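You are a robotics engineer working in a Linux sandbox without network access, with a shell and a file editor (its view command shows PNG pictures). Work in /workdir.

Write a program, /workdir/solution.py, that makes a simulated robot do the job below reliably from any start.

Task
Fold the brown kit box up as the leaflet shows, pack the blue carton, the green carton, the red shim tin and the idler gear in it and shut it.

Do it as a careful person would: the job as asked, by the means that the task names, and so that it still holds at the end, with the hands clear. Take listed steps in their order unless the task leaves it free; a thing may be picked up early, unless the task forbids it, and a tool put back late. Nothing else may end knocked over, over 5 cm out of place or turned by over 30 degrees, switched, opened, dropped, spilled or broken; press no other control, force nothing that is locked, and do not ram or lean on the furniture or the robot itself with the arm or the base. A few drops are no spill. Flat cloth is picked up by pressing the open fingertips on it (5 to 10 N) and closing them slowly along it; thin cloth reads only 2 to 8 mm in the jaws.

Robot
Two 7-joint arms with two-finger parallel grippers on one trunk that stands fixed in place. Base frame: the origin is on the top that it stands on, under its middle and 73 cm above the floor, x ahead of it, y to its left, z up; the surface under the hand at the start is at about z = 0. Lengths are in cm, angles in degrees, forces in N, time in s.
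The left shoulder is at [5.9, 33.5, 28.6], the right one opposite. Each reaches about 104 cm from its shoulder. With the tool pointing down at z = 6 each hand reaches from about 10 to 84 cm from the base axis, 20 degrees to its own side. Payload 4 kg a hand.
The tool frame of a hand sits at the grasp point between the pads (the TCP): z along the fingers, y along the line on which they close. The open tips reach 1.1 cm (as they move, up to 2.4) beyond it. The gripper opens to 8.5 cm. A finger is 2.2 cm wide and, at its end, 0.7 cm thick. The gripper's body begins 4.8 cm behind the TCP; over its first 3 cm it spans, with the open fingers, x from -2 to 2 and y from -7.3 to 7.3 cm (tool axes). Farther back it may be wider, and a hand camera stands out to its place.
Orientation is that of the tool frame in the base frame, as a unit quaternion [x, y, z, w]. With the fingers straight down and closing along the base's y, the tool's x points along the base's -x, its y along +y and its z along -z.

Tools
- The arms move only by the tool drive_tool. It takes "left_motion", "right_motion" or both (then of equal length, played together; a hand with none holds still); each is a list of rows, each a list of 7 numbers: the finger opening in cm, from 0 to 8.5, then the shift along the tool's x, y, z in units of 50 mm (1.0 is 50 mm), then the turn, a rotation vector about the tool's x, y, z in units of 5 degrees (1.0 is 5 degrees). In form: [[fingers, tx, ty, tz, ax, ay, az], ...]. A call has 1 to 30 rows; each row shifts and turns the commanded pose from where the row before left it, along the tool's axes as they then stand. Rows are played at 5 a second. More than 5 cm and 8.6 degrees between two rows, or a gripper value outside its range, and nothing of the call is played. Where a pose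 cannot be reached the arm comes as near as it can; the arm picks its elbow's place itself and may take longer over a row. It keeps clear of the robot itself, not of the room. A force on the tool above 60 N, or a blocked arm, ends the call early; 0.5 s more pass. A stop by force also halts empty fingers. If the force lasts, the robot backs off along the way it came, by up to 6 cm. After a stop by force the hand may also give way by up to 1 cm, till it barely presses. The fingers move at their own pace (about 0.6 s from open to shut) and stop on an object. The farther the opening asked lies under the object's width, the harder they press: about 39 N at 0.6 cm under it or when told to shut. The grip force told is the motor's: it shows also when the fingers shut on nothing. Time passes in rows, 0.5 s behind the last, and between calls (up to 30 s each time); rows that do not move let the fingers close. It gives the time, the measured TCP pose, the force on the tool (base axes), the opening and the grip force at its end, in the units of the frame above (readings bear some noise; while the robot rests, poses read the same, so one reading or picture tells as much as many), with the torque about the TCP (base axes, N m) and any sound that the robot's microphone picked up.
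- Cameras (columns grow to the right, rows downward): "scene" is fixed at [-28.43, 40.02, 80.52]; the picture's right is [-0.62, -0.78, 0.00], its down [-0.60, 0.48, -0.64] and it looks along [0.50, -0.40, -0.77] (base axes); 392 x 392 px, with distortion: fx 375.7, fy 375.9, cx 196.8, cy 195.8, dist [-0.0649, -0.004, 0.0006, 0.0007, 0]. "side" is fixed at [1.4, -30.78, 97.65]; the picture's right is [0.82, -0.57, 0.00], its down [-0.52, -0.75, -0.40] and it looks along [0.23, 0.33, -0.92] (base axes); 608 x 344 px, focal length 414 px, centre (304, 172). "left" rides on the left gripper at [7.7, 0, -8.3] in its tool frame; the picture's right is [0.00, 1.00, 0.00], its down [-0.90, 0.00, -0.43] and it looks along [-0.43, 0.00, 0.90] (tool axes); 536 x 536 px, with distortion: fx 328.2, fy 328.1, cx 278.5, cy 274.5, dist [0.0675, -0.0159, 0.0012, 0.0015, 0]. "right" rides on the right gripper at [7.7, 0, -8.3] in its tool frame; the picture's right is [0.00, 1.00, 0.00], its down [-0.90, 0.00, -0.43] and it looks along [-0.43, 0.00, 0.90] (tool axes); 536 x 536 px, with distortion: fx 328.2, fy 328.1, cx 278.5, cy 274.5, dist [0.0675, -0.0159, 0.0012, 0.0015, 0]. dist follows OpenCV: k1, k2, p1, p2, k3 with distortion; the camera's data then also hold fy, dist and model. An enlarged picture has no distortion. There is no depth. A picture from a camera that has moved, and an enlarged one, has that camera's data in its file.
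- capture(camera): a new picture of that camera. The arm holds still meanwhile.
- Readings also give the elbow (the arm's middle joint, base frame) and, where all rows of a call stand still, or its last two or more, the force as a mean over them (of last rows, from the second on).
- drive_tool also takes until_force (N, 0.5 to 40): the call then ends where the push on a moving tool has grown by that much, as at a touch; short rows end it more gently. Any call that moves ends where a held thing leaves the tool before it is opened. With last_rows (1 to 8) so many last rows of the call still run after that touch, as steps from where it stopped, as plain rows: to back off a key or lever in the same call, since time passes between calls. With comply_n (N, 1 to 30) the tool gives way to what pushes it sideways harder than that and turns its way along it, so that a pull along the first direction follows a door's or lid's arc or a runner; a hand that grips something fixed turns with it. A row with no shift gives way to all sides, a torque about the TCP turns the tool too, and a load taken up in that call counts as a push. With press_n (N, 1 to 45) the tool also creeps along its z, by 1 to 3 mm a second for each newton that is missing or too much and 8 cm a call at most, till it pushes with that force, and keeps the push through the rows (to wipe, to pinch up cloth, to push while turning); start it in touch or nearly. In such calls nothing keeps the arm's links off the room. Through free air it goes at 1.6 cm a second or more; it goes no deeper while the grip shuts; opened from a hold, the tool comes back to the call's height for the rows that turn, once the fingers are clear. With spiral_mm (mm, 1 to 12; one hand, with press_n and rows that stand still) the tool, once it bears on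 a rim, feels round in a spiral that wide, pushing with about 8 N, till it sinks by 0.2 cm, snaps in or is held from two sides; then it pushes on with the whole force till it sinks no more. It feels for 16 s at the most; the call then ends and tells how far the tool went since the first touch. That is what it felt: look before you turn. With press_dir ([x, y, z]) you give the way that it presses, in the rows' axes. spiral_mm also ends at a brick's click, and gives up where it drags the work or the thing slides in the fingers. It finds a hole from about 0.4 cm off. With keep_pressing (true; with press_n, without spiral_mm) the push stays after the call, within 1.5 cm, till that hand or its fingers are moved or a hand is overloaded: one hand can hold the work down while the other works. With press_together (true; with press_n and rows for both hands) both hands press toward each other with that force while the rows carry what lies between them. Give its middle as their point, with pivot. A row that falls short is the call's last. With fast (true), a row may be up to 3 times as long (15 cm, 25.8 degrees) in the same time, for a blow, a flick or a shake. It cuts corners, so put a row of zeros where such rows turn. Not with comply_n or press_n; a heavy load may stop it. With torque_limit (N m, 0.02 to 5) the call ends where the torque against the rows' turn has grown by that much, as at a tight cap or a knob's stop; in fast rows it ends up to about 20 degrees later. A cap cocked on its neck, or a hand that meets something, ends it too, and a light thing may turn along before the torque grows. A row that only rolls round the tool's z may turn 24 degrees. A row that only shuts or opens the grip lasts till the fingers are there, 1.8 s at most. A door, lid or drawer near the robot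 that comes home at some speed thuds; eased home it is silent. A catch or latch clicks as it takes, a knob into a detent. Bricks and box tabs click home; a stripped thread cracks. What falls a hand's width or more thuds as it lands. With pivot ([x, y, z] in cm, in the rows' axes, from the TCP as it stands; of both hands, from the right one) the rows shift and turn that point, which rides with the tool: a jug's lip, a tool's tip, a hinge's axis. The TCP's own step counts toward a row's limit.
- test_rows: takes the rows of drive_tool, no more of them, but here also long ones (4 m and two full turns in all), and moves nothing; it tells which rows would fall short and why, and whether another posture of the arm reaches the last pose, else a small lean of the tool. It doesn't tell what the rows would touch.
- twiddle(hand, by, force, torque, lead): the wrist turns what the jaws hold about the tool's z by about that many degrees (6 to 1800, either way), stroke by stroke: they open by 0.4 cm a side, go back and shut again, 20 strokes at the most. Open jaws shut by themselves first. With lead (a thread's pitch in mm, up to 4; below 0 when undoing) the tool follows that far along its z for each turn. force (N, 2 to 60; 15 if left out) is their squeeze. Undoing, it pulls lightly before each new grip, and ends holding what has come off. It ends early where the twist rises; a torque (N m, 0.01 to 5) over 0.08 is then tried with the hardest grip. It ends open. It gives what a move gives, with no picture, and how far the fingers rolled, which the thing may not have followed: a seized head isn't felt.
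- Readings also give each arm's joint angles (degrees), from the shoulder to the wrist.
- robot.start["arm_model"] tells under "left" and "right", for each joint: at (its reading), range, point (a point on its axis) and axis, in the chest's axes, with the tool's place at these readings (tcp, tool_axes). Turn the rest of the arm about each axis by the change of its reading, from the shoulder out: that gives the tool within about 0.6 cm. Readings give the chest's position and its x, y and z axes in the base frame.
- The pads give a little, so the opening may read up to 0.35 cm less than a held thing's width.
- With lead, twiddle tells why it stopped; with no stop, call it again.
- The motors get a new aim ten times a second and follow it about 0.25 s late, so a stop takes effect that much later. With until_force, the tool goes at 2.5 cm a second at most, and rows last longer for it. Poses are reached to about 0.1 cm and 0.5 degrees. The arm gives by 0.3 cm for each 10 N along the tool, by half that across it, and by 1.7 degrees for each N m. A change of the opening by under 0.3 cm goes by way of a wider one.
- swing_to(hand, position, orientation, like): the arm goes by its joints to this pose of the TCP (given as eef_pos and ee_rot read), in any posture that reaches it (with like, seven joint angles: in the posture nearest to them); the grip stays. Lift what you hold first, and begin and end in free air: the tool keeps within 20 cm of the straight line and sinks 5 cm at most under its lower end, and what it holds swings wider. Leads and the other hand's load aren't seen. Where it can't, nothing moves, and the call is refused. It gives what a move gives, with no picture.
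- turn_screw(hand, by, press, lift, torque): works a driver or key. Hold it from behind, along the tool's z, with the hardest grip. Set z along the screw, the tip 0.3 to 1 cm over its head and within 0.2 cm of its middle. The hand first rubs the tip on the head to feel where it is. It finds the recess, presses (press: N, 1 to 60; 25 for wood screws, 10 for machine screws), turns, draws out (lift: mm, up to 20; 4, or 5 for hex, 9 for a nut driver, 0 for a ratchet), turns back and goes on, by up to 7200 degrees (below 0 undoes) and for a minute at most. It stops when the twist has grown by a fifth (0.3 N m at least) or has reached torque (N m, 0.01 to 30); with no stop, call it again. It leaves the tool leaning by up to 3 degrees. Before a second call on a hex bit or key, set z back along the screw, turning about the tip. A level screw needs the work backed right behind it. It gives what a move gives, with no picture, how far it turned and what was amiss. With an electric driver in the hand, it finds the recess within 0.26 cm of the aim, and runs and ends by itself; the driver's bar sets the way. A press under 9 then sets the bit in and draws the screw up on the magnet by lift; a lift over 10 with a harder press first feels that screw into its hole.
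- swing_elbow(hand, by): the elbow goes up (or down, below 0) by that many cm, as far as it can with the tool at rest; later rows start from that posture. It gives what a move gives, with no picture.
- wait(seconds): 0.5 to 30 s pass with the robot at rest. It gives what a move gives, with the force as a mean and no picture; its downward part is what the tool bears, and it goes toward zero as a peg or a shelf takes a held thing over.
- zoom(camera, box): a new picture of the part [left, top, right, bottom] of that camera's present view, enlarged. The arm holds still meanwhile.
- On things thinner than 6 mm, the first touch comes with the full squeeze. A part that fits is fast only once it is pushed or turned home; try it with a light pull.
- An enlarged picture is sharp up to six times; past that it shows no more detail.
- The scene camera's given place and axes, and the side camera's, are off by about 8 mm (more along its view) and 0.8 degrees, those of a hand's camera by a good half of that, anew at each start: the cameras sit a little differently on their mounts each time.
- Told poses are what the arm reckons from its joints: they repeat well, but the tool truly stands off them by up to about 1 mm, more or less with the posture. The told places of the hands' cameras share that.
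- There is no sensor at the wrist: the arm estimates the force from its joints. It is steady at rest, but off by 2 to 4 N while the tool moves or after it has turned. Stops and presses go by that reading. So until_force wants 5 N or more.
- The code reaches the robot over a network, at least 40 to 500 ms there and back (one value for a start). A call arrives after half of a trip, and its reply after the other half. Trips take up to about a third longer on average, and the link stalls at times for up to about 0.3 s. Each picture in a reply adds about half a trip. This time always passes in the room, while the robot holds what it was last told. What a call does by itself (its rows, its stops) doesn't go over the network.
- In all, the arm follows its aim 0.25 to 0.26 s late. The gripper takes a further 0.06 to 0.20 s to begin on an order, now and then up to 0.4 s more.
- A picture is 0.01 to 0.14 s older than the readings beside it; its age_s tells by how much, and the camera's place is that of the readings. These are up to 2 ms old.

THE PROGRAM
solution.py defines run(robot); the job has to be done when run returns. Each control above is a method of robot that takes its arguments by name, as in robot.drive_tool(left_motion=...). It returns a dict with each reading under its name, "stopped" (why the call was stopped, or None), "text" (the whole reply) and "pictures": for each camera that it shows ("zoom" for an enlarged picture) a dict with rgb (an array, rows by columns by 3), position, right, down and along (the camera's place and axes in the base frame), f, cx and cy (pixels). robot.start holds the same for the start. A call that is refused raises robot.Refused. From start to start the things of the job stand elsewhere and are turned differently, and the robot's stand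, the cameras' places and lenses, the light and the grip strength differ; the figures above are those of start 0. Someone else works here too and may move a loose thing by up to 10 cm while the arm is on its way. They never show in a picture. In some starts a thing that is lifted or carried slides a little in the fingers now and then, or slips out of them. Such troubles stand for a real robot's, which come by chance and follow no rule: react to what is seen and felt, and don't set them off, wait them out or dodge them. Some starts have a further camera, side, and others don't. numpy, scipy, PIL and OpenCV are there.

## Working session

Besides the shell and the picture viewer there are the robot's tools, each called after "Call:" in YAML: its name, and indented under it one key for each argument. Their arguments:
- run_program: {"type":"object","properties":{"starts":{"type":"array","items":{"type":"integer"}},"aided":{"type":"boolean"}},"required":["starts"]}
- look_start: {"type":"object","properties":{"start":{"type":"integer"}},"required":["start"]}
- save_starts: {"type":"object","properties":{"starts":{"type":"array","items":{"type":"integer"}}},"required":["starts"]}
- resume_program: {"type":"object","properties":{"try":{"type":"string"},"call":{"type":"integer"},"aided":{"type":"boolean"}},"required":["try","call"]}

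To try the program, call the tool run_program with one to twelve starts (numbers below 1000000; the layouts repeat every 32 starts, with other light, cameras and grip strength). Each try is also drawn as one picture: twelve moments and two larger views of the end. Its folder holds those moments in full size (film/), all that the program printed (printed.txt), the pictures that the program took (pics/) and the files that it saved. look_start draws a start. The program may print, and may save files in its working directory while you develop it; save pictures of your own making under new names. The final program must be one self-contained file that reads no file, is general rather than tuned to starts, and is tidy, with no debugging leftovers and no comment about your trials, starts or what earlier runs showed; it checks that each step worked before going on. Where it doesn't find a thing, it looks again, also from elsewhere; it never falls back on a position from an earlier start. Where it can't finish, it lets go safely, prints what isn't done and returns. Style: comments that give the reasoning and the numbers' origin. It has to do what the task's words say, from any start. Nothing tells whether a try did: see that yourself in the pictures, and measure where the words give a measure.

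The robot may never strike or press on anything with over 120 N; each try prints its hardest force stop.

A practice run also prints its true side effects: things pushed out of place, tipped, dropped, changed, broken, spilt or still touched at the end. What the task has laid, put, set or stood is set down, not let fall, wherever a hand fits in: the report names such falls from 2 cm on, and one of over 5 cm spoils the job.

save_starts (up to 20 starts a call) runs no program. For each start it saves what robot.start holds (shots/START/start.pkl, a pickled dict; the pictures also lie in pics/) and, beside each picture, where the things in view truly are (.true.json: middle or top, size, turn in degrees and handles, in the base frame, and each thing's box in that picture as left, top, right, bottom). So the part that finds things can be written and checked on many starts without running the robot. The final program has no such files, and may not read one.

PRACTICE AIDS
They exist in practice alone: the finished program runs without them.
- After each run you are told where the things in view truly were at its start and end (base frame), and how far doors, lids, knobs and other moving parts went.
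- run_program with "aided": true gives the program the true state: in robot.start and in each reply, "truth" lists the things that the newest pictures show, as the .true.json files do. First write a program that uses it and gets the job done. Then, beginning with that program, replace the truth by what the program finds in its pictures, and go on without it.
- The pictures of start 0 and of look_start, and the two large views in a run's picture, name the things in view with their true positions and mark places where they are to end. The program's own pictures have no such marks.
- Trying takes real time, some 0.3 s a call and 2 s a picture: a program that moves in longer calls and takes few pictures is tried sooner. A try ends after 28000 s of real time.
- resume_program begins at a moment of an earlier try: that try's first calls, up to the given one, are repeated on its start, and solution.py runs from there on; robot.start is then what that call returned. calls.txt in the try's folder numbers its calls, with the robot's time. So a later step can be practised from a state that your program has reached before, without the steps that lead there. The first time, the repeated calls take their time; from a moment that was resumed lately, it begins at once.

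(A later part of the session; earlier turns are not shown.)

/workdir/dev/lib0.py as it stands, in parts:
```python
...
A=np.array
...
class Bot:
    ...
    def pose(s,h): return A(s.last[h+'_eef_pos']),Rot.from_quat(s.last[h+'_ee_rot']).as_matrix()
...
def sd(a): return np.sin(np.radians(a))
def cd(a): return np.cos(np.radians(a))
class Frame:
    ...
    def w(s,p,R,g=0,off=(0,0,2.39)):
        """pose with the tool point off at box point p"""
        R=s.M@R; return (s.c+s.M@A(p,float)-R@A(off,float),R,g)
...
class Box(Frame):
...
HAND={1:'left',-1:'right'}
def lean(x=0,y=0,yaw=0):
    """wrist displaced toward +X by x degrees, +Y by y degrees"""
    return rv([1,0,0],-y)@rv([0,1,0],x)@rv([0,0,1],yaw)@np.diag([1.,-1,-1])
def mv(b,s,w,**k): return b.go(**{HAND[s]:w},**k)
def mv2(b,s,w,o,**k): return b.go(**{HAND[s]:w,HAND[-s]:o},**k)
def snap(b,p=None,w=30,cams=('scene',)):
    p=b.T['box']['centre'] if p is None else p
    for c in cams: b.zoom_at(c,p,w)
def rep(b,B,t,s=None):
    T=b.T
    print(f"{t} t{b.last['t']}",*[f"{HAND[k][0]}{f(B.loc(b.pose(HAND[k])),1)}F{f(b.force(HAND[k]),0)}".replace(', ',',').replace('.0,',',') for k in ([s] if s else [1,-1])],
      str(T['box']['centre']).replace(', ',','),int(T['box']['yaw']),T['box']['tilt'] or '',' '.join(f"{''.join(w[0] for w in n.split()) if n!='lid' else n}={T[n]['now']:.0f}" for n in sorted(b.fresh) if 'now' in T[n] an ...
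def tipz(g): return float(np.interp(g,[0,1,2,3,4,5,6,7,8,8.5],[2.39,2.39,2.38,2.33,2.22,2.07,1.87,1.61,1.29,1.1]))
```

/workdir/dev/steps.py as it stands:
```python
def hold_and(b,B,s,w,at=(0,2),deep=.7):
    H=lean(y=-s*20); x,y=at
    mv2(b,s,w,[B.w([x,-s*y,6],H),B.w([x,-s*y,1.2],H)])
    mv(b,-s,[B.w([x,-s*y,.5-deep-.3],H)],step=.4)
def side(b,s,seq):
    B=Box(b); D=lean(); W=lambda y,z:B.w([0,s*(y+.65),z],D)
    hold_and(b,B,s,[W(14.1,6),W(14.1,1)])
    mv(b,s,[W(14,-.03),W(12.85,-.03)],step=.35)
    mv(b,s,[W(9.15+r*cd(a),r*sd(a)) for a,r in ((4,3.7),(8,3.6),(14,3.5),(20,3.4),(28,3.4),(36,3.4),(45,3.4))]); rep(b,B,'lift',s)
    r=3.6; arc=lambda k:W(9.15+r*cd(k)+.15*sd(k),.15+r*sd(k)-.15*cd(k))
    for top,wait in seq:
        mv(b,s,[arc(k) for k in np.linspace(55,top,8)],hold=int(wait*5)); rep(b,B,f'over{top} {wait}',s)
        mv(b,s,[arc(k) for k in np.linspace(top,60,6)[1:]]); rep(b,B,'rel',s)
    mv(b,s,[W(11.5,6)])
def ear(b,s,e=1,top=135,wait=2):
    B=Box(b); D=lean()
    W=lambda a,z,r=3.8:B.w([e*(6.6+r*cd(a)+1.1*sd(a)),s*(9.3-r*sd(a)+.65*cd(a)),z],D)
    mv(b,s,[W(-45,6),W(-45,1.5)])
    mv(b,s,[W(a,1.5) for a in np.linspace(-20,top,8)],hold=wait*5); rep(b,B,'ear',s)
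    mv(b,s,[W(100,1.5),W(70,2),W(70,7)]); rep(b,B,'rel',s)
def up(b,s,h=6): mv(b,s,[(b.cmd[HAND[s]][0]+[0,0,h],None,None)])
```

Call:
resume_program:
  try: "017_start31"
  call: 50
  aided: true

```text
start 31: the program ran to its end; ended at 139 s after 19 calls; force stops 0; side effects: kit box is still touched; kit box front is still touched; kit box inner is still touched; picture: runs/019_start31/film.png
truly, at the start (base frame, cm): brown kit box middle [25.8, 4.0, 0.2], turned 92.0 degrees; blue carton middle [17.8, -17.1, 1.0], turned 82.0 degrees; brown kit box inside top [25.6, 4.0, 0.3], turned 92.0 degrees; green carton middle [8.0, -22.8, 0.9], turned -4.0 degrees; red shim tin middle [28.8, 34.9, 0.9], turned 161.0 degrees; idler gear middle [22.3, 24.4, 0.9], turned -35.0 degrees; brown kit box left front ear middle [35.5, -6.9, 0.2], turned to -0.0 degrees (shut 90.0, open 0.0); brown kit box wall top middle [37.3, 4.5, 0.2], turned to -0.0 degrees (shut 90.0, open 0.0); brown kit box front wall middle [34.9, 4.4, 0.2], turned to -0.0 degrees (shut 90.0, open 0.0); brown kit box inner wall middle [39.8, 4.6, 0.2], turned to -0.0 degrees (shut 90.0, open 0.0); brown kit box left side middle [26.2, -7.3, 0.2], turned to 0.0 degrees (shut 90.0, open 0.0); brown kit box right front ear middle [34.6, 15.7, 0.2], turned to -0.0 degrees (shut 90.0, open 0.0); brown kit box left back ear middle [17.2, -7.6, 0.2], turned to 0.0 degrees (shut 90.0, open 0.0); brown kit box back wall middle [16.7, 3.7, 0.2], turned to -0.0 degrees (shut 90.0, open 0.0); brown kit box right side middle [25.4, 15.4, 0.2], turned to 0.0 degrees (shut 90.0, open 0.0); brown kit box right back ear middle [16.4, 15.0, 0.2], turned to 0.0 degrees (shut 90.0, open 0.0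)
truly, at the end (base frame, cm): brown kit box middle [31.2, 1.4, 0.2], turned 95.0 degrees; blue carton middle [17.8, -17.1, 1.0], turned 82.0 degrees; brown kit box inside top [31.1, 1.4, 0.3], turned 95.0 degrees; green carton middle [8.0, -22.8, 0.9], turned -4.0 degrees; red shim tin middle [28.8, 34.9, 0.9], turned 161.0 degrees; idler gear middle [22.3, 24.4, 0.9], turned -35.0 degrees; brown kit box wall top middle [38.4, 2.0, 4.6], turned to 64.4 degrees (shut 90.0, open 0.0); brown kit box inner wall middle [36.1, 1.8, 5.4], turned to 15.9 degrees (shut 90.0, open 0.0); brown kit box front wall middle [38.4, 2.0, 2.3], turned to 82.2 degrees (shut 90.0, open 0.0); brown kit box left side middle [32.0, -8.0, 2.3], turned to 82.5 degrees (shut 90.0, open 0.0); brown kit box left front ear middle [38.4, -4.7, 2.6], turned to 88.1 degrees (shut 90.0, open 0.0); brown kit box right front ear middle [37.3, 8.7, 2.6], turned to 88.1 degrees (shut 90.0, open 0.0); brown kit box back wall middle [22.2, 0.7, 0.2], turned to 0.2 degrees (shut 90.0, open 0.0); brown kit box left back ear middle [23.5, -9.9, 2.1], turned to -30.5 degrees (shut 90.0, open 0.0); brown kit box right side middle [30.5, 10.8, 2.3], turned to 82.4 degrees (shut 90.0, open 0.0); brown kit box right back ear middle [21.5, 10.1, 2.3], turned to -0.5 degrees (shut 90.0, open 0.0)
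truly, parts that move: brown kit box left front ear turns from 90 (shut) to 0 (open) degrees: -0 at the start, -0 to 110.1 on the way, 88.1 at the end; brown kit box wall top turns from 90 (shut) to 0 (open) degrees: -0 at the start, -0 to 64.4 on the way, 64.4 at the end; brown kit box front wall turns from 90 (shut) to 0 (open) degrees: -0 at the start, -0 to 92.6 on the way, 82.2 at the end; brown kit box inner wall turns from 90 (shut) to 0 (open) degrees: -0 at the start, -1.1 to 15.9 on the way, 15.9 at the end; brown kit box left side turns from 90 (shut) to 0 (open) degrees: 0 at the start, 0 to 82.7 on the way, 82.5 at the end; brown kit box right front ear turns from 90 (shut) to 0 (open) degrees: -0 at the start, -0 to 101 on the way, 88.1 at the end; brown kit box left back ear turns from 90 (shut) to 0 (open) degrees: 0 at the start, -30.5 to 0 on the way, -30.5 at the end; brown kit box back wall turns from 90 (shut) to 0 (open) degrees: -0 at the start, -0 to 0.3 on the way, 0.2 at the end
```

```bash
cd /workdir; ./lg; ./vw 2 500
```

```text
/workdir/runs/019_start31
22:25:22
under t124.0 l[13,0,2.7]F[1,2,-4.0] [31.2,1.4,0.2] 95  fw=19 iw=10 lbe=-30 lfe=82 ls=83 rfe=78 rs=78 wt=37
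10,85 t125.5 l[11.8,0,4.6]F[0,2,-5.0] [31.2,1.4,0.2] 95  fw=40 iw=7 lbe=-30 lfe=82 ls=83 rfe=78 rs=78 wt=30
18,95 t126.7 l[10.6,-0,5.2]F[2,3,-0.0] [31.2,1.4,0.1] 95  fw=51 iw=7 lbe=-30 lfe=82 ls=83 rfe=78 rs=78 wt=32
32,95 t127.8 l[9.2,-0.1,5.8]F[2,2,-2.0] [31.2,1.4,0.1] 95  fw=65 iw=7 lbe=-30 lfe=85 ls=83 rfe=82 rs=77 wt=31
46,95 t129.0 l[7.9,-0,6.0]F[3,1,-2.0] [31.2,1.4,0.1] 95  fw=79 iw=6 lbe=-30 lfe=87 ls=83 rfe=86 rs=77 wt=28
60,95 t130.3 l[7.4,-0,6.0]F[0,2,1.0] [31.2,1.4,0.1] 95  fw=91 iw=6 lbe=-30 lfe=98 ls=82 rfe=96 rs=77 wt=29
72,95 t131.1 l[7.1,-0.1,5.5]F[1,3,2.0] [31.2,1.4,0.1] 95  fw=93 iw=9 lbe=-30 lfe=110 ls=82 rfe=101 rs=77 wt=39
83,97 t132.6 l[6.3,-0,4.8]F[-0,2,4.0] [31.2,1.4,0.1] 95  fw=92 iw=10 lbe=-30 lfe=105 ls=82 rfe=101 rs=78 wt=42
86,110 g3.44 4.03 t133.9 l[5.8,-0.1,4.0]F[0,2,3.0] [31.2,1.4,0.1] 95  fw=92 iw=10 lbe=-30 lfe=104 ls=82 rfe=100 rs=78 wt=43
88,125 g3.15 3.88 t135.4 l[5.7,-0.1,3.4]F[-0,2,6.0] [31.2,1.4,0.1] 95  fw=92 iw=13 lbe=-30 lfe=103 ls=82 rfe=100 rs=79 wt=44
89,140 g2.70 3.67 t136.5 l[5.8,-0.1,3.0]F[-2,2,9.0] [31.2,1.4,0.1] 95  fw=89 iw=15 lbe=-30 lfe=94 ls=82 rfe=96 rs=80 wt=50
90,155 g2.11 3.88 t137.3 l[6.2,-0.1,2.7]F[-1,3,8.0] [31.2,1.4,0.1] 95  fw=83 iw=16 lbe=-30 lfe=88 ls=82 rfe=90 rs=81 wt=59
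90,168 g1.55 4.03 t138.2 l[6.3,-0.1,2.4]F[-4,4,8.0] [31.2,1.4,0.1] 95  fw=81 iw=16 lbe=-30 lfe=88 ls=82 rfe=88 rs=82 wt=64
  STOP stopped in row 3 (left hand): the held thing left the tool; the commanded pose is now the measured one
HALT
halt t 139.3 l: [37.56, 1.74, 4.57] d[-0.15, -0.1, 0.25] F[-1.8, 3.1, 3.4] g4.13 r: [29.19, -3.46, 2.91] d[-0.11, 0.02, 0.07] F[0.5, -1.1, 4.9] g0.0
[51.1, 39.2, 10.3, 106.2, -12.1, 36.0, -127.0] [16.8, 43.2, -39.0, 140.2, -43.2, -24.5, -86.3]
69 139.3 s drive_tool
```

View /workdir/v/a.png

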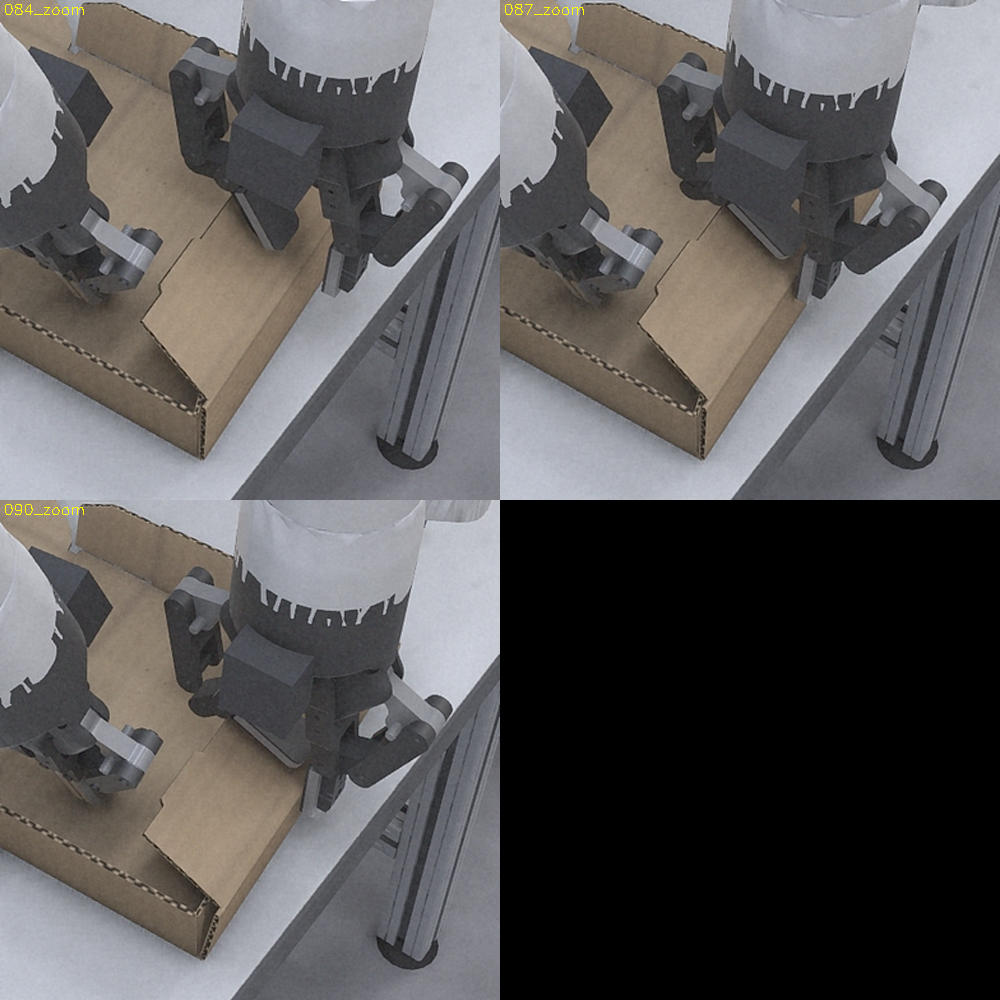

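```bash
cd /workdir
cat > dev/e8.py <<'E'
def e2(a): return A([cd(a),sd(a)])
def chain(fw,th,r):
    wt=min(th-12,90); ph=fw+th
    H1=A([6.9,.15])+4.35*e2(fw); H2=H1+.65*e2(fw+wt)
    return H1,H2+r*e2(ph)+.15*e2(ph-90)
def main(b):
    B=Box(b); s=1
    W=lambda x,z,l=0,o=-.65:B.w([x,3,z],lean(x=l,y=15,yaw=90),0,(1.1,o,2.39))
    mv(b,s,[W(17.5,5,30),W(17.5,.1,30)],hold=1)
    mv(b,s,[W(15.5,.1,30),W(14.3,.7,30),W(13.3,1.8,30),W(12.3,3,25)],step=.7); rep(b,B,'under',s)
    for fw,th,l in((40,38,20),(60,38,15),(80,38,10),(86,50,5),(88,70,0),(89,90,0)):
        mv(b,s,[W(*chain(fw,th,3.5)[1],l)],step=.7); rep(b,B,f'{fw},{th}',s)
    snap(b,B.c+[5,0,3],24)
    for fw,th in((90,105),(90,120),(90,135)):
        mv(b,s,[W(*chain(fw,th,2.3)[1],0,.65)],step=.7); rep(b,B,f'{fw},{th}',s)
    R=lean(y=-20,yaw=-90)
    P=lambda x,z,g:B.w([x,-5,z],R,g,(0,-g/2,tipz(g)))
    up(b,-1); rep(b,B,'free')
    mv(b,-s,[P(8,7,6),P(8,2.6,6)]); rep(b,B,'astride');snap(b,B.c+[5,0,3],24)
    mv(b,-s,[P(7.1,2.6,3.2)],hold=2); rep(b,B,'touch')
    mv(b,s,[W(3.5,7),B.w([3,14,9],lean(y=15,yaw=90))]); rep(b,B,'away')
    for g in (2,1.3,.3):
        mv(b,-s,[P(7.05-(.3 if g<.9 else 0),2.2,g)],hold=2); rep(b,B,f"pinch g{b.last['right_finger_gap']}",-s)
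    mv(b,-s,[P(8.1,2.2,3)],hold=2); rep(b,B,'open',-s);snap(b,B.c+[5,0,3],24)
E
cat dev/lib0.py dev/steps.py dev/e8.py > solution.py
```

```text
(no output)
```

Call:
resume_program:
  try: "017_start31"
  call: 50
  aided: true

```text
start 31: the program ran to its end; ended at 147 s after 23 calls; force stops 0; side effects: kit box front is still touched; kit box inner is still touched; picture: runs/020_start31/film.png
truly, at the start (base frame, cm): brown kit box middle [25.8, 4.0, 0.2], turned 92.0 degrees; blue carton middle [17.8, -17.1, 1.0], turned 82.0 degrees; brown kit box inside top [25.6, 4.0, 0.3], turned 92.0 degrees; green carton middle [8.0, -22.8, 0.9], turned -4.0 degrees; red shim tin middle [28.8, 34.9, 0.9], turned 161.0 degrees; idler gear middle [22.3, 24.4, 0.9], turned -35.0 degrees; brown kit box left front ear middle [35.5, -6.9, 0.2], turned to -0.0 degrees (shut 90.0, open 0.0); brown kit box wall top middle [37.3, 4.5, 0.2], turned to -0.0 degrees (shut 90.0, open 0.0); brown kit box front wall middle [34.9, 4.4, 0.2], turned to -0.0 degrees (shut 90.0, open 0.0); brown kit box inner wall middle [39.8, 4.6, 0.2], turned to -0.0 degrees (shut 90.0, open 0.0); brown kit box left side middle [26.2, -7.3, 0.2], turned to 0.0 degrees (shut 90.0, open 0.0); brown kit box right front ear middle [34.6, 15.7, 0.2], turned to -0.0 degrees (shut 90.0, open 0.0); brown kit box left back ear middle [17.2, -7.6, 0.2], turned to 0.0 degrees (shut 90.0, open 0.0); brown kit box back wall middle [16.7, 3.7, 0.2], turned to -0.0 degrees (shut 90.0, open 0.0); brown kit box right side middle [25.4, 15.4, 0.2], turned to 0.0 degrees (shut 90.0, open 0.0); brown kit box right back ear middle [16.4, 15.0, 0.2], turned to 0.0 degrees (shut 90.0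, open 0.0)
truly, at the end (base frame, cm): brown kit box middle [32.6, 1.7, 0.4], turned 94.0 degrees; blue carton middle [17.8, -17.1, 1.0], turned 82.0 degrees; brown kit box inside top [32.4, 1.7, 0.6], turned 94.0 degrees; green carton middle [8.0, -22.8, 0.9], turned -4.0 degrees; red shim tin middle [28.8, 34.9, 0.9], turned 161.0 degrees; idler gear middle [22.3, 24.4, 0.9], turned -35.0 degrees; brown kit box left front ear middle [39.6, -4.5, 2.7], turned to 89.5 degrees (shut 90.0, open 0.0); brown kit box inner wall middle [38.0, 2.0, 3.7], turned to 118.0 degrees (shut 90.0, open 0.0); brown kit box front wall middle [39.5, 2.1, 2.5], turned to 89.4 degrees (shut 90.0, open 0.0); brown kit box wall top middle [39.5, 2.1, 5.0], turned to 22.5 degrees (shut 90.0, open 0.0); brown kit box left side middle [33.2, -7.7, 2.6], turned to 84.8 degrees (shut 90.0, open 0.0); brown kit box right side middle [32.0, 11.0, 2.6], turned to 84.8 degrees (shut 90.0, open 0.0); brown kit box right front ear middle [38.8, 8.7, 2.7], turned to 89.5 degrees (shut 90.0, open 0.0); brown kit box right back ear middle [23.0, 10.5, 2.7], turned to -0.5 degrees (shut 90.0, open 0.0); brown kit box left back ear middle [24.6, -9.4, 2.6], turned to -30.6 degrees (shut 90.0, open 0.0); brown kit box back wall middle [23.5, 1.1, 0.6], turned to -0.7 degrees (shut 90.0, open 0.0)
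truly, parts that move: brown kit box left front ear turns from 90 (shut) to 0 (open) degrees: -0 at the start, -0 to 107.5 on the way, 89.5 at the end; brown kit box wall top turns from 90 (shut) to 0 (open) degrees: -0 at the start, -0 to 41 on the way, 22.5 at the end; brown kit box front wall turns from 90 (shut) to 0 (open) degrees: -0 at the start, -0 to 92.3 on the way, 89.4 at the end; brown kit box inner wall turns from 90 (shut) to 0 (open) degrees: -0 at the start, -1.1 to 119.2 on the way, 118 at the end; brown kit box left side turns from 90 (shut) to 0 (open) degrees: 0 at the start, 0 to 84.8 on the way, 84.8 at the end; brown kit box right front ear turns from 90 (shut) to 0 (open) degrees: -0 at the start, -0 to 100 on the way, 89.5 at the end; brown kit box left back ear turns from 90 (shut) to 0 (open) degrees: 0 at the start, -30.6 to 0 on the way, -30.6 at the end; brown kit box back wall turns from 90 (shut) to 0 (open) degrees: -0 at the start, -0.7 to 0.3 on the way, -0.7 at the end
```

```bash
cd /workdir; ./lg; ./vw 3 420
```

```text
/workdir/runs/020_start31
22:27:32
under t124.0 l[13,1.8,3.0]F[2,2,-4.0] [31.1,1.4,0.2] 95  fw=20 iw=9 lbe=-30 lfe=82 ls=83 rfe=78 rs=78 wt=36
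40,38 t126.1 l[12,1.9,7.0]F[0,3,-2.0] [31.1,1.4,0.2] 95  fw=38 iw=6 lbe=-30 lfe=82 ls=83 rfe=78 rs=78 wt=29
60,38 t127.6 l[9.4,1.9,8.2]F[2,2,-3.0] [31.1,1.4,0.2] 95  fw=55 iw=8 lbe=-30 lfe=82 ls=83 rfe=79 rs=77 wt=33
80,38 t129.2 l[6.7,1.9,8.4]F[2,3,-3.0] [31.1,1.4,0.2] 95  fw=74 iw=8 lbe=-30 lfe=86 ls=83 rfe=85 rs=77 wt=33
86,50 t130.4 l[5.2,1.9,7.9]F[1,1,-2.0] [31.1,1.4,0.1] 95  fw=87 iw=8 lbe=-30 lfe=89 ls=83 rfe=90 rs=77 wt=31
88,70 t131.7 l[4.1,1.9,6.8]F[2,2,3.0] [31.1,1.4,0.1] 95  fw=92 iw=13 lbe=-30 lfe=108 ls=82 rfe=100 rs=78 wt=41
89,90 t132.9 l[3.7,1.9,5.6]F[2,2,6.0] [31.1,1.4,0.1] 95  fw=92 iw=49 lbe=-30 lfe=104 ls=82 rfe=98 rs=79 wt=35
90,105 t134.1 l[3.7,1.9,5.1]F[2,3,13.0] [31.1,1.4,0.1] 95  fw=92 iw=62 lbe=-30 lfe=102 ls=82 rfe=97 rs=80 wt=33
90,120 t134.9 l[3.9,1.9,4.7]F[1,5,17.0] [31.1,1.4,0.1] 95  fw=91 iw=80 lbe=-30 lfe=98 ls=82 rfe=95 rs=80 wt=27
90,135 t135.7 l[3.8,1.8,4.0]F[-1,4,14.0] [31.1,1.4,0.1] 95  fw=91 iw=90 lbe=-30 lfe=93 ls=83 rfe=93 rs=82 wt=32
free t136.7 l[3.8,1.9,3.8]F[-0,3,9.0] r[-2,-4,5.8]F[2,-0,1.0] [31.2,1.4,0.2] 95  fw=91 iw=94 lbe=-30 lfe=93 ls=83 rfe=93 rs=83 wt=34
astride t138.0 l[3.8,1.9,3.6]F[-1,2,6.0] r[5,-4.8,1.2]F[0,0,2.0] [31.2,1.4,0.2] 95  fw=91 iw=95 lbe=-30 lfe=93 ls=84 rfe=93 rs=84 wt=36
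touch t139.8 l[3.9,1.9,3.3]F[-1,3,-2.0] r[5.5,-5,1.6]F[0,0,0.0] [31.6,1.6,0.4] 94 1 fw=89 iw=108 lbe=-31 lfe=89 ls=84 rfe=89 rs=84 wt=27
away t141.4 l[3,14,9.1]F[-1,2,-1.0] r[5.5,-5,1.6]F[1,0,2.0] [31.6,1.6,0.4] 94 1 fw=89 iw=109 lbe=-31 lfe=89 ls=84 rfe=89 rs=84 wt=26
pinch g3.53 t142.6 r[6,-5,1.3]F[-0,-1,4.0] [32.0,1.6,0.3] 94 1 fw=89 iw=114 lbe=-31 lfe=90 ls=84 rfe=90 rs=84 wt=23
pinch g3.43 t144.0 r[6.4,-5.1,1.3]F[0,0,2.0] [32.4,1.6,0.4] 94 1 fw=90 iw=118 lbe=-31 lfe=90 ls=84 rfe=90 rs=84 wt=21
pinch g3.33 t145.2 r[6.6,-5.1,1.3]F[-1,2,2.0] [32.6,1.7,0.5] 94 1 fw=90 iw=119 lbe=-31 lfe=90 ls=85 rfe=90 rs=85 wt=21
open t146.3 r[6.6,-5.1,1.3]F[-0,1,2.0] [32.6,1.7,0.4] 94 1 fw=89 iw=118 lbe=-31 lfe=90 ls=85 rfe=90 rs=85 wt=22
73 146.4 s zoom
```

View /workdir/v/a.png

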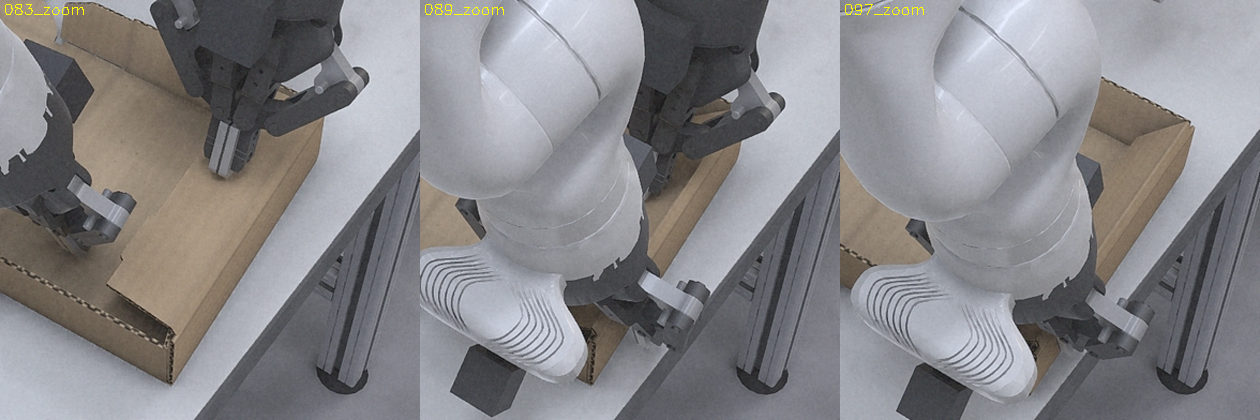

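```bash
cd /workdir
cat >> dev/steps.py <<'E'
def free(b,s,h=5):
    mv(b,s,[(b.cmd[HAND[s]][0]+[0,0,h],None,None)],hold=2); b.cmd[HAND[s]]=b.pose(HAND[s])
def e2(a): return A([cd(a),sd(a)])
def chain(fw,th,r):
    wt=min(th-12,90); ph=fw+th
    H1=A([6.9,.15])+4.35*e2(fw); H2=H1+.65*e2(fw+wt)
    return H1,H2+r*e2(ph)+.15*e2(ph-90)
E
cat > dev/e8.py <<'E'
def main(b):
    B=Box(b); s=1
    W=lambda x,z,l=0,o=-1.1:B.w([x,0,z],lean(x=l),0,(o,0,2.39))
    free(b,-1); H=lean(x=-22,y=-20,yaw=-90)
    mv2(b,s,[W(17.5,6),W(17.5,.5)],[B.w([-3.5,0,5],H),B.w([-3.5,0,1.4],H)])
    mv(b,-s,[B.w([-3.5,0,0],H)],step=.4); rep(b,B,'held')
    for p in ((15,1.5),(13.5,2.5),(12,3.5),(11,4)):
        mv(b,s,[W(*p)],step=.7); rep(b,B,p,s)
    for fw,th in((10,100),(30,95),(50,90),(70,85),(85,82),(90,82)):
        mv(b,s,[W(*chain(fw,th,3.7)[1])],step=.7); rep(b,B,f'{fw},{th}',s)
    snap(b,B.c+[5,0,3],24)
    for fw,th in((90,88),(90,105),(90,120),(90,135),(90,150),(90,165),(90,180),(90,190)):
        mv(b,s,[W(*chain(fw,th,3.2)[1],0,1.1)],step=.7); rep(b,B,f'{fw},{th}',s)
    snap(b,B.c+[5,0,3],24)
    mv(b,s,[W(5,1.5,0,1.1)],step=.7); rep(b,B,'back',s);snap(b,B.c+[5,0,3],24)
E
cat dev/lib0.py dev/steps.py dev/e8.py > solution.py
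```

```text
(no output)
```

Call:
resume_program:
  try: "017_start31"
  call: 50
  aided: true

```text
start 31: the program ran to its end; ended at 147 s after 26 calls; force stops 0; side effects: kit box is still touched; kit box inner is still touched; picture: runs/021_start31/film.png
truly, at the start (base frame, cm): brown kit box middle [25.8, 4.0, 0.2], turned 92.0 degrees; blue carton middle [17.8, -17.1, 1.0], turned 82.0 degrees; brown kit box inside top [25.6, 4.0, 0.3], turned 92.0 degrees; green carton middle [8.0, -22.8, 0.9], turned -4.0 degrees; red shim tin middle [28.8, 34.9, 0.9], turned 161.0 degrees; idler gear middle [22.3, 24.4, 0.9], turned -35.0 degrees; brown kit box left front ear middle [35.5, -6.9, 0.2], turned to -0.0 degrees (shut 90.0, open 0.0); brown kit box wall top middle [37.3, 4.5, 0.2], turned to -0.0 degrees (shut 90.0, open 0.0); brown kit box front wall middle [34.9, 4.4, 0.2], turned to -0.0 degrees (shut 90.0, open 0.0); brown kit box inner wall middle [39.8, 4.6, 0.2], turned to -0.0 degrees (shut 90.0, open 0.0); brown kit box left side middle [26.2, -7.3, 0.2], turned to 0.0 degrees (shut 90.0, open 0.0); brown kit box right front ear middle [34.6, 15.7, 0.2], turned to -0.0 degrees (shut 90.0, open 0.0); brown kit box left back ear middle [17.2, -7.6, 0.2], turned to 0.0 degrees (shut 90.0, open 0.0); brown kit box back wall middle [16.7, 3.7, 0.2], turned to -0.0 degrees (shut 90.0, open 0.0); brown kit box right side middle [25.4, 15.4, 0.2], turned to 0.0 degrees (shut 90.0, open 0.0); brown kit box right back ear middle [16.4, 15.0, 0.2], turned to 0.0 degrees (shut 90.0, open 0.0)
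truly, at the end (base frame, cm): brown kit box middle [32.0, 1.5, 0.2], turned 94.0 degrees; blue carton middle [17.8, -17.1, 1.0], turned 82.0 degrees; brown kit box inside top [31.8, 1.5, 0.3], turned 94.0 degrees; green carton middle [8.0, -22.8, 0.9], turned -4.0 degrees; red shim tin middle [28.8, 34.9, 0.9], turned 161.0 degrees; idler gear middle [22.3, 24.4, 0.9], turned -35.0 degrees; brown kit box inner wall middle [37.2, 1.8, 2.6], turned to 52.3 degrees (shut 90.0, open 0.0); brown kit box wall top middle [38.6, 1.9, 4.4], turned to 97.0 degrees (shut 90.0, open 0.0); brown kit box front wall middle [38.9, 1.9, 2.3], turned to 88.2 degrees (shut 90.0, open 0.0); brown kit box back wall middle [22.9, 0.9, 0.2], turned to 0.3 degrees (shut 90.0, open 0.0); brown kit box left front ear middle [38.9, -4.5, 2.3], turned to 89.5 degrees (shut 90.0, open 0.0); brown kit box right front ear middle [38.2, 8.3, 2.3], turned to 89.5 degrees (shut 90.0, open 0.0); brown kit box left side middle [32.5, -7.6, 2.3], turned to 90.7 degrees (shut 90.0, open 0.0); brown kit box right side middle [31.4, 10.6, 2.3], turned to 90.5 degrees (shut 90.0, open 0.0); brown kit box left back ear middle [24.0, -9.4, 2.3], turned to -30.5 degrees (shut 90.0, open 0.0); brown kit box right back ear middle [22.4, 10.1, 2.3], turned to -0.5 degrees (shut 90.0, open 0.0)
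truly, parts that move: brown kit box left front ear turns from 90 (shut) to 0 (open) degrees: -0 at the start, -0 to 102.3 on the way, 89.5 at the end; brown kit box wall top turns from 90 (shut) to 0 (open) degrees: -0 at the start, -0 to 98.7 on the way, 97 at the end; brown kit box front wall turns from 90 (shut) to 0 (open) degrees: -0 at the start, -0.4 to 91.1 on the way, 88.2 at the end; brown kit box inner wall turns from 90 (shut) to 0 (open) degrees: -0 at the start, -1.1 to 59.8 on the way, 52.3 at the end; brown kit box left side turns from 90 (shut) to 0 (open) degrees: 0 at the start, 0 to 90.7 on the way, 90.7 at the end; brown kit box right front ear turns from 90 (shut) to 0 (open) degrees: -0 at the start, -0 to 111.1 on the way, 89.5 at the end; brown kit box left back ear turns from 90 (shut) to 0 (open) degrees: 0 at the start, -30.5 to 0 on the way, -30.5 at the end; brown kit box back wall turns from 90 (shut) to 0 (open) degrees: -0 at the start, -0 to 0.3 on the way, 0.3 at the end
```

```bash
cd /workdir; ./lg; ./vw 3 420
```

```text
/workdir/runs/021_start31
22:30:02
held t125.5 l[18.6,0,0.5]F[-1,4,-4.0] r[-3.5,-0,0.7]F[-2,-3,19.0] [31.4,1.4,0.2] 94  lbe=-30 lfe=82 ls=83 rs=78 wt=15
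(15, 1.5) t126.8 l[16.7,0,1.8]F[6,4,-3.0] [31.4,1.4,0.2] 94  iw=2 lbe=-30 lfe=82 ls=83 rfe=78 rs=78 wt=20
(13.5, 2.5) t128.0 l[15.8,0,3.2]F[12,5,4.0] [31.3,1.4,0.2] 94  iw=10 lbe=-30 lfe=82 ls=83 rfe=78 rs=78 wt=34
(12, 3.5) t129.2 l[14,0,4.4]F[8,7,8.0] [31.3,1.4,0.2] 94  iw=14 lbe=-30 lfe=82 ls=83 rfe=78 rs=78 wt=56
(11, 4) t130.2 l[12.3,0.1,4.1]F[1,4,-2.0] [31.3,1.4,0.2] 94  fw=6 iw=11 lbe=-30 lfe=82 ls=83 rfe=78 rs=78 wt=75
10,100 t131.5 l[11.3,0,5.1]F[2,5,-4.0] [31.3,1.4,0.1] 94  fw=18 iw=10 lbe=-30 lfe=82 ls=83 rfe=78 rs=78 wt=75
30,95 t132.6 l[9.8,-0,6.1]F[2,4,-3.0] [31.3,1.4,0.1] 94  fw=34 iw=10 lbe=-30 lfe=82 ls=83 rfe=78 rs=78 wt=75
50,90 t133.8 l[7.8,0,6.5]F[2,5,-3.0] [31.3,1.4,0.1] 94  fw=50 iw=10 lbe=-30 lfe=82 ls=83 rfe=78 rs=78 wt=76
70,85 t135.0 l[5.8,-0.1,6.4]F[1,4,-2.0] [31.3,1.4,0.1] 94  fw=66 iw=10 lbe=-30 lfe=85 ls=83 rfe=87 rs=77 wt=77
85,82 t136.2 l[4.2,-0,5.7]F[1,4,-3.0] [31.3,1.4,0.1] 94  fw=81 iw=10 lbe=-30 lfe=95 ls=83 rfe=106 rs=79 wt=75
90,82 t137.0 l[3.8,-0,5.5]F[-0,4,-0.0] [31.3,1.4,0.1] 94  fw=85 iw=10 lbe=-30 lfe=99 ls=84 rfe=111 rs=81 wt=75
90,88 t138.4 l[2.1,-0.1,5.0]F[-0,5,1.0] [31.3,1.4,0.1] 94  fw=91 iw=13 lbe=-30 lfe=102 ls=86 rfe=106 rs=85 wt=72
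90,105 t139.4 l[2.1,-0,4.0]F[-2,5,2.0] [31.3,1.4,0.1] 94  fw=91 iw=13 lbe=-30 lfe=100 ls=90 rfe=100 rs=90 wt=87
90,120 t140.4 l[2.3,-0,3.2]F[-4,5,2.0] [31.3,1.4,0.1] 94  fw=91 iw=15 lbe=-30 lfe=92 ls=91 rfe=92 rs=91 wt=98
90,135 t141.4 l[2.7,-0,2.5]F[-5,4,3.0] [31.3,1.4,0.1] 94  fw=91 iw=31 lbe=-30 lfe=92 ls=91 rfe=91 rs=91 wt=99
90,150 t142.4 l[3.2,-0,1.9]F[-4,3,2.0] [31.3,1.4,0.1] 94  fw=91 iw=47 lbe=-30 lfe=91 ls=91 rfe=90 rs=91 wt=99
90,165 t143.3 l[3.7,-0,1.6]F[-8,4,4.0] [31.4,1.4,0.1] 94  fw=90 iw=56 lbe=-30 lfe=90 ls=91 rfe=90 rs=91 wt=98
90,180 t144.3 l[4.2,-0,1.6]F[-14,5,8.0] [31.7,1.5,0.1] 94  fw=89 iw=59 lbe=-30 lfe=90 ls=91 rfe=90 rs=91 wt=98
90,190 t145.1 l[4.5,-0.1,1.7]F[-17,4,8.0] [32.0,1.5,0.2] 94  fw=88 iw=60 lbe=-30 lfe=90 ls=91 rfe=90 rs=91 wt=98
back t146.4 l[3.9,0,1.6]F[-3,4,-2.0] [32.0,1.5,0.2] 94  fw=88 iw=52 lbe=-30 lfe=90 ls=91 rfe=90 rs=90 wt=97
76 146.5 s zoom
```

View /workdir/v/a.png

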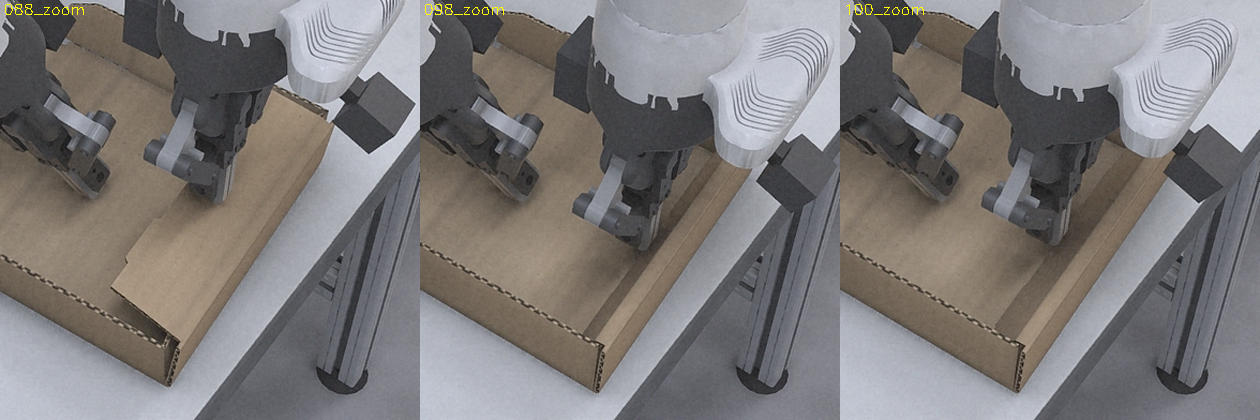

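```bash
cd /workdir; cp dev/e8.py dev/roll_ok.py
cat > dev/e9.py <<'E'
def main(b):
    B=Box(b); s=1
    W=lambda x,z,l=0,o=1.1:B.w([x,0,z],lean(x=l),0,(o,0,2.39))
    mv(b,-1,[(b.cmd['right'][0]-[0,0,.45],None,None)],step=.3); rep(b,B,'held')
    for x in (4.8,5.2,5.6,6,6.4,6.8):
        mv(b,s,[W(x,1.9)],step=.7); rep(b,B,x)
    mv(b,s,[W(4,1.9),W(3,7)],step=.7); rep(b,B,'back',s);snap(b,B.c+[5,0,3],24)
E
cat dev/lib0.py dev/steps.py dev/e9.py > solution.py
```

```text
(no output)
```

Call:
resume_program:
  try: "021_start31"
  call: 76
  aided: true

```text
start 31: the program ran to its end; ended at 156 s after 10 calls; force stops 0; side effects: kit box is still touched; picture: runs/022_start31/film.png
truly, at the start (base frame, cm): brown kit box middle [25.8, 4.0, 0.2], turned 92.0 degrees; blue carton middle [17.8, -17.1, 1.0], turned 82.0 degrees; brown kit box inside top [25.6, 4.0, 0.3], turned 92.0 degrees; green carton middle [8.0, -22.8, 0.9], turned -4.0 degrees; red shim tin middle [28.8, 34.9, 0.9], turned 161.0 degrees; idler gear middle [22.3, 24.4, 0.9], turned -35.0 degrees; brown kit box left front ear middle [35.5, -6.9, 0.2], turned to -0.0 degrees (shut 90.0, open 0.0); brown kit box wall top middle [37.3, 4.5, 0.2], turned to -0.0 degrees (shut 90.0, open 0.0); brown kit box front wall middle [34.9, 4.4, 0.2], turned to -0.0 degrees (shut 90.0, open 0.0); brown kit box inner wall middle [39.8, 4.6, 0.2], turned to -0.0 degrees (shut 90.0, open 0.0); brown kit box left side middle [26.2, -7.3, 0.2], turned to 0.0 degrees (shut 90.0, open 0.0); brown kit box right front ear middle [34.6, 15.7, 0.2], turned to -0.0 degrees (shut 90.0, open 0.0); brown kit box left back ear middle [17.2, -7.6, 0.2], turned to 0.0 degrees (shut 90.0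, open 0.0); brown kit box back wall middle [16.7, 3.7, 0.2], turned to -0.0 degrees (shut 90.0, open 0.0); brown kit box right side middle [25.4, 15.4, 0.2], turned to 0.0 degrees (shut 90.0, open 0.0); brown kit box right back ear middle [16.4, 15.0, 0.2], turned to 0.0 degrees (shut 90.0, open 0.0)
truly, at the end (base frame, cm): brown kit box middle [32.3, 1.5, 0.1], turned 93.0 degrees; blue carton middle [17.8, -17.1, 1.0], turned 82.0 degrees; brown kit box inside top [32.1, 1.5, 0.3], turned 93.0 degrees; green carton middle [8.0, -22.8, 0.9], turned -4.0 degrees; red shim tin middle [28.8, 34.9, 0.9], turned 161.0 degrees; idler gear middle [22.3, 24.4, 0.9], turned -35.0 degrees; brown kit box back wall middle [23.2, 1.1, 0.2], turned to 0.4 degrees (shut 90.0, open 0.0); brown kit box inner wall middle [40.1, 1.9, 5.5], turned to 33.4 degrees (shut 90.0, open 0.0); brown kit box left side middle [32.8, -7.6, 2.3], turned to 90.4 degrees (shut 90.0, open 0.0); brown kit box wall top middle [41.8, 2.0, 3.8], turned to 56.6 degrees (shut 90.0, open 0.0); brown kit box front wall middle [40.6, 2.0, 1.8], turned to 50.7 degrees (shut 90.0, open 0.0); brown kit box left back ear middle [24.2, -9.3, 2.3], turned to -30.5 degrees (shut 90.0, open 0.0); brown kit box left front ear middle [39.3, -4.5, 2.3], turned to 87.4 degrees (shut 90.0, open 0.0); brown kit box right front ear middle [39.0, 8.7, 2.6], turned to 80.9 degrees (shut 90.0, open 0.0); brown kit box right back ear middle [22.8, 10.5, 2.3], turned to -0.5 degrees (shut 90.0, open 0.0); brown kit box right side middle [31.8, 11.0, 2.3], turned to 82.3 degrees (shut 90.0, open 0.0)
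truly, parts that move: brown kit box left front ear turns from 90 (shut) to 0 (open) degrees: -0 at the start, -0 to 102.3 on the way, 87.4 at the end; brown kit box wall top turns from 90 (shut) to 0 (open) degrees: -0 at the start, -0 to 98.7 on the way, 56.6 at the end; brown kit box front wall turns from 90 (shut) to 0 (open) degrees: -0 at the start, -0.4 to 91.1 on the way, 50.7 at the end; brown kit box inner wall turns from 90 (shut) to 0 (open) degrees: -0 at the start, -1.1 to 61.9 on the way, 33.4 at the end; brown kit box left side turns from 90 (shut) to 0 (open) degrees: 0 at the start, 0 to 90.7 on the way, 90.4 at the end; brown kit box right front ear turns from 90 (shut) to 0 (open) degrees: -0 at the start, -0 to 111.1 on the way, 80.9 at the end; brown kit box left back ear turns from 90 (shut) to 0 (open) degrees: 0 at the start, -30.5 to 0 on the way, -30.5 at the end; brown kit box back wall turns from 90 (shut) to 0 (open) degrees: -0 at the start, -0 to 0.4 on the way, 0.4 at the end
```

```bash
cd /workdir; ./lg; ./vw 1 500
```

```text
/workdir/runs/022_start31
22:31:52
held t147.6 l[3.3,-0,1.5]F[-4,4,-1.0] r[-3.6,0,0.7]F[2,0,26.0] [32.0,1.5,0.1] 94  fw=88 iw=52 lbe=-30 lfe=90 ls=91 rfe=90 rs=90 wt=97
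4.8 t148.3 l[3.5,0,1.8]F[-7,3,-4.0] r[-3.6,0,0.7]F[3,0,26.0] [32.0,1.5,0.1] 94  fw=88 iw=54 lbe=-30 lfe=90 ls=91 rfe=90 rs=90 wt=97
5.2 t149.1 l[3.8,0,1.8]F[-7,4,-4.0] r[-3.6,0,0.7]F[3,0,26.0] [32.0,1.5,0.1] 94  fw=88 iw=59 lbe=-30 lfe=90 ls=91 rfe=90 rs=90 wt=97
5.6 t149.9 l[4,0,1.8]F[-11,4,-3.0] r[-3.6,0,0.7]F[3,0,27.0] [32.0,1.5,0.1] 94  fw=88 iw=60 lbe=-30 lfe=90 ls=91 rfe=90 rs=90 wt=97
6 t150.7 l[4,-0,1.8]F[-16,4,-0.0] r[-3.6,0.1,0.7]F[4,0,26.0] [32.0,1.5,0.1] 93  fw=88 iw=60 lbe=-30 lfe=90 ls=91 rfe=90 rs=90 wt=97
6.4 t151.5 l[4.3,-0.1,2.0]F[-17,2,3.0] r[-3.4,0.1,0.7]F[6,-0,24.0] [32.3,1.5,0.1] 93  fw=88 iw=62 lbe=-30 lfe=90 ls=91 rfe=90 rs=90 wt=96
6.8 t152.2 l[4.4,-0.1,2.0]F[-21,3,4.0] r[-3.3,0.1,0.7]F[8,0,23.0] [32.4,1.5,0.1] 93  fw=88 iw=62 lbe=-30 lfe=90 ls=91 rfe=90 rs=90 wt=96
back t155.2 l[2,-0.1,7.0]F[-2,4,-3.0] [32.3,1.5,0.1] 93  fw=51 iw=33 lbe=-30 lfe=87 ls=90 rfe=81 rs=82 wt=57
86 155.4 s zoom
```

```bash
cd /workdir; cat > dev/e9.py <<'E'
def main(b):
    B=Box(b); s=1
    W=lambda x,z,l=0,o=1.1:B.w([x,0,z],lean(x=l),0,(o,0,2.39))
    mv(b,-1,[(b.cmd['right'][0]-[0,0,.7],None,None)],step=.3); rep(b,B,'held')
    for x,z in ((4.3,.5),(4.8,.8),(5.4,1),(6,1.1),(6.6,1.1),(7.2,1.1),(7.8,1.1),(8.4,1.1)):
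        mv(b,s,[W(x,z)],step=.7); rep(b,B,x)
    mv(b,s,[W(5,1.1),W(4,7)],step=.7); rep(b,B,'back',s);snap(b,B.c+[5,0,3],24)
E
cat dev/lib0.py dev/steps.py dev/e9.py > solution.py
```

```text
(no output)
```

Call:
resume_program:
  try: "021_start31"
  call: 76
  aided: true

```text
start 31: the program ran to its end; ended at 158 s after 12 calls; force stops 0; side effects: kit box is still touched; picture: runs/023_start31/film.png
truly, at the start (base frame, cm): brown kit box middle [25.8, 4.0, 0.2], turned 92.0 degrees; blue carton middle [17.8, -17.1, 1.0], turned 82.0 degrees; brown kit box inside top [25.6, 4.0, 0.3], turned 92.0 degrees; green carton middle [8.0, -22.8, 0.9], turned -4.0 degrees; red shim tin middle [28.8, 34.9, 0.9], turned 161.0 degrees; idler gear middle [22.3, 24.4, 0.9], turned -35.0 degrees; brown kit box left front ear middle [35.5, -6.9, 0.2], turned to -0.0 degrees (shut 90.0, open 0.0); brown kit box wall top middle [37.3, 4.5, 0.2], turned to -0.0 degrees (shut 90.0, open 0.0); brown kit box front wall middle [34.9, 4.4, 0.2], turned to -0.0 degrees (shut 90.0, open 0.0); brown kit box inner wall middle [39.8, 4.6, 0.2], turned to -0.0 degrees (shut 90.0, open 0.0); brown kit box left side middle [26.2, -7.3, 0.2], turned to 0.0 degrees (shut 90.0, open 0.0); brown kit box right front ear middle [34.6, 15.7, 0.2], turned to -0.0 degrees (shut 90.0, open 0.0); brown kit box left back ear middle [17.2, -7.6, 0.2], turned to 0.0 degrees (shut 90.0, open 0.0); brown kit box back wall middle [16.7, 3.7, 0.2], turned to -0.0 degrees (shut 90.0, open 0.0); brown kit box right side middle [25.4, 15.4, 0.2], turned to 0.0 degrees (shut 90.0, open 0.0); brown kit box right back ear middle [16.4, 15.0, 0.2], turned to 0.0 degrees (shut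 90.0, open 0.0)
truly, at the end (base frame, cm): brown kit box middle [32.8, 1.6, 0.1], turned 92.0 degrees; blue carton middle [17.8, -17.1, 1.0], turned 82.0 degrees; brown kit box inside top [32.6, 1.6, 0.3], turned 92.0 degrees; green carton middle [8.0, -22.8, 0.9], turned -4.0 degrees; red shim tin middle [28.8, 34.9, 0.9], turned 161.0 degrees; idler gear middle [22.3, 24.4, 0.9], turned -35.0 degrees; brown kit box back wall middle [23.7, 1.2, 0.2], turned to 0.3 degrees (shut 90.0, open 0.0); brown kit box wall top middle [39.4, 1.9, 4.6], turned to 69.7 degrees (shut 90.0, open 0.0); brown kit box inner wall middle [39.0, 1.9, 2.6], turned to 108.5 degrees (shut 90.0, open 0.0); brown kit box front wall middle [39.7, 1.9, 2.3], turned to 89.7 degrees (shut 90.0, open 0.0); brown kit box left side middle [33.2, -7.5, 2.3], turned to 90.7 degrees (shut 90.0, open 0.0); brown kit box left back ear middle [24.5, -9.1, 2.3], turned to -30.5 degrees (shut 90.0, open 0.0); brown kit box left front ear middle [39.6, -4.5, 2.3], turned to 89.6 degrees (shut 90.0, open 0.0); brown kit box right back ear middle [23.4, 10.4, 2.3], turned to -0.5 degrees (shut 90.0, open 0.0); brown kit box right side middle [32.4, 10.8, 2.3], turned to 90.0 degrees (shut 90.0, open 0.0); brown kit box lid middle [15.2, 0.9, 0.2], turned to -0.3 degrees (shut 90.0, open 0.0)
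truly, parts that move: brown kit box left front ear turns from 90 (shut) to 0 (open) degrees: -0 at the start, -0 to 89.6 on the way, 89.6 at the end; brown kit box wall top turns from 90 (shut) to 0 (open) degrees: -0 at the start, -0 to 97.1 on the way, 69.7 at the end; brown kit box front wall turns from 90 (shut) to 0 (open) degrees: -0 at the start, -0 to 89.8 on the way, 89.7 at the end; brown kit box inner wall turns from 90 (shut) to 0 (open) degrees: -0 at the start, -0 to 108.5 on the way, 108.5 at the end; brown kit box left side turns from 90 (shut) to 0 (open) degrees: 0 at the start, 0 to 90.7 on the way, 90.7 at the end; brown kit box right front ear turns from 90 (shut) to 0 (open) degrees: -0 at the start, -0 to -0 on the way, -0 at the end; brown kit box left back ear turns from 90 (shut) to 0 (open) degrees: 0 at the start, -30.5 to 0 on the way, -30.5 at the end; brown kit box back wall turns from 90 (shut) to 0 (open) degrees: -0 at the start, -0 to 0.4 on the way, 0.3 at the end
```

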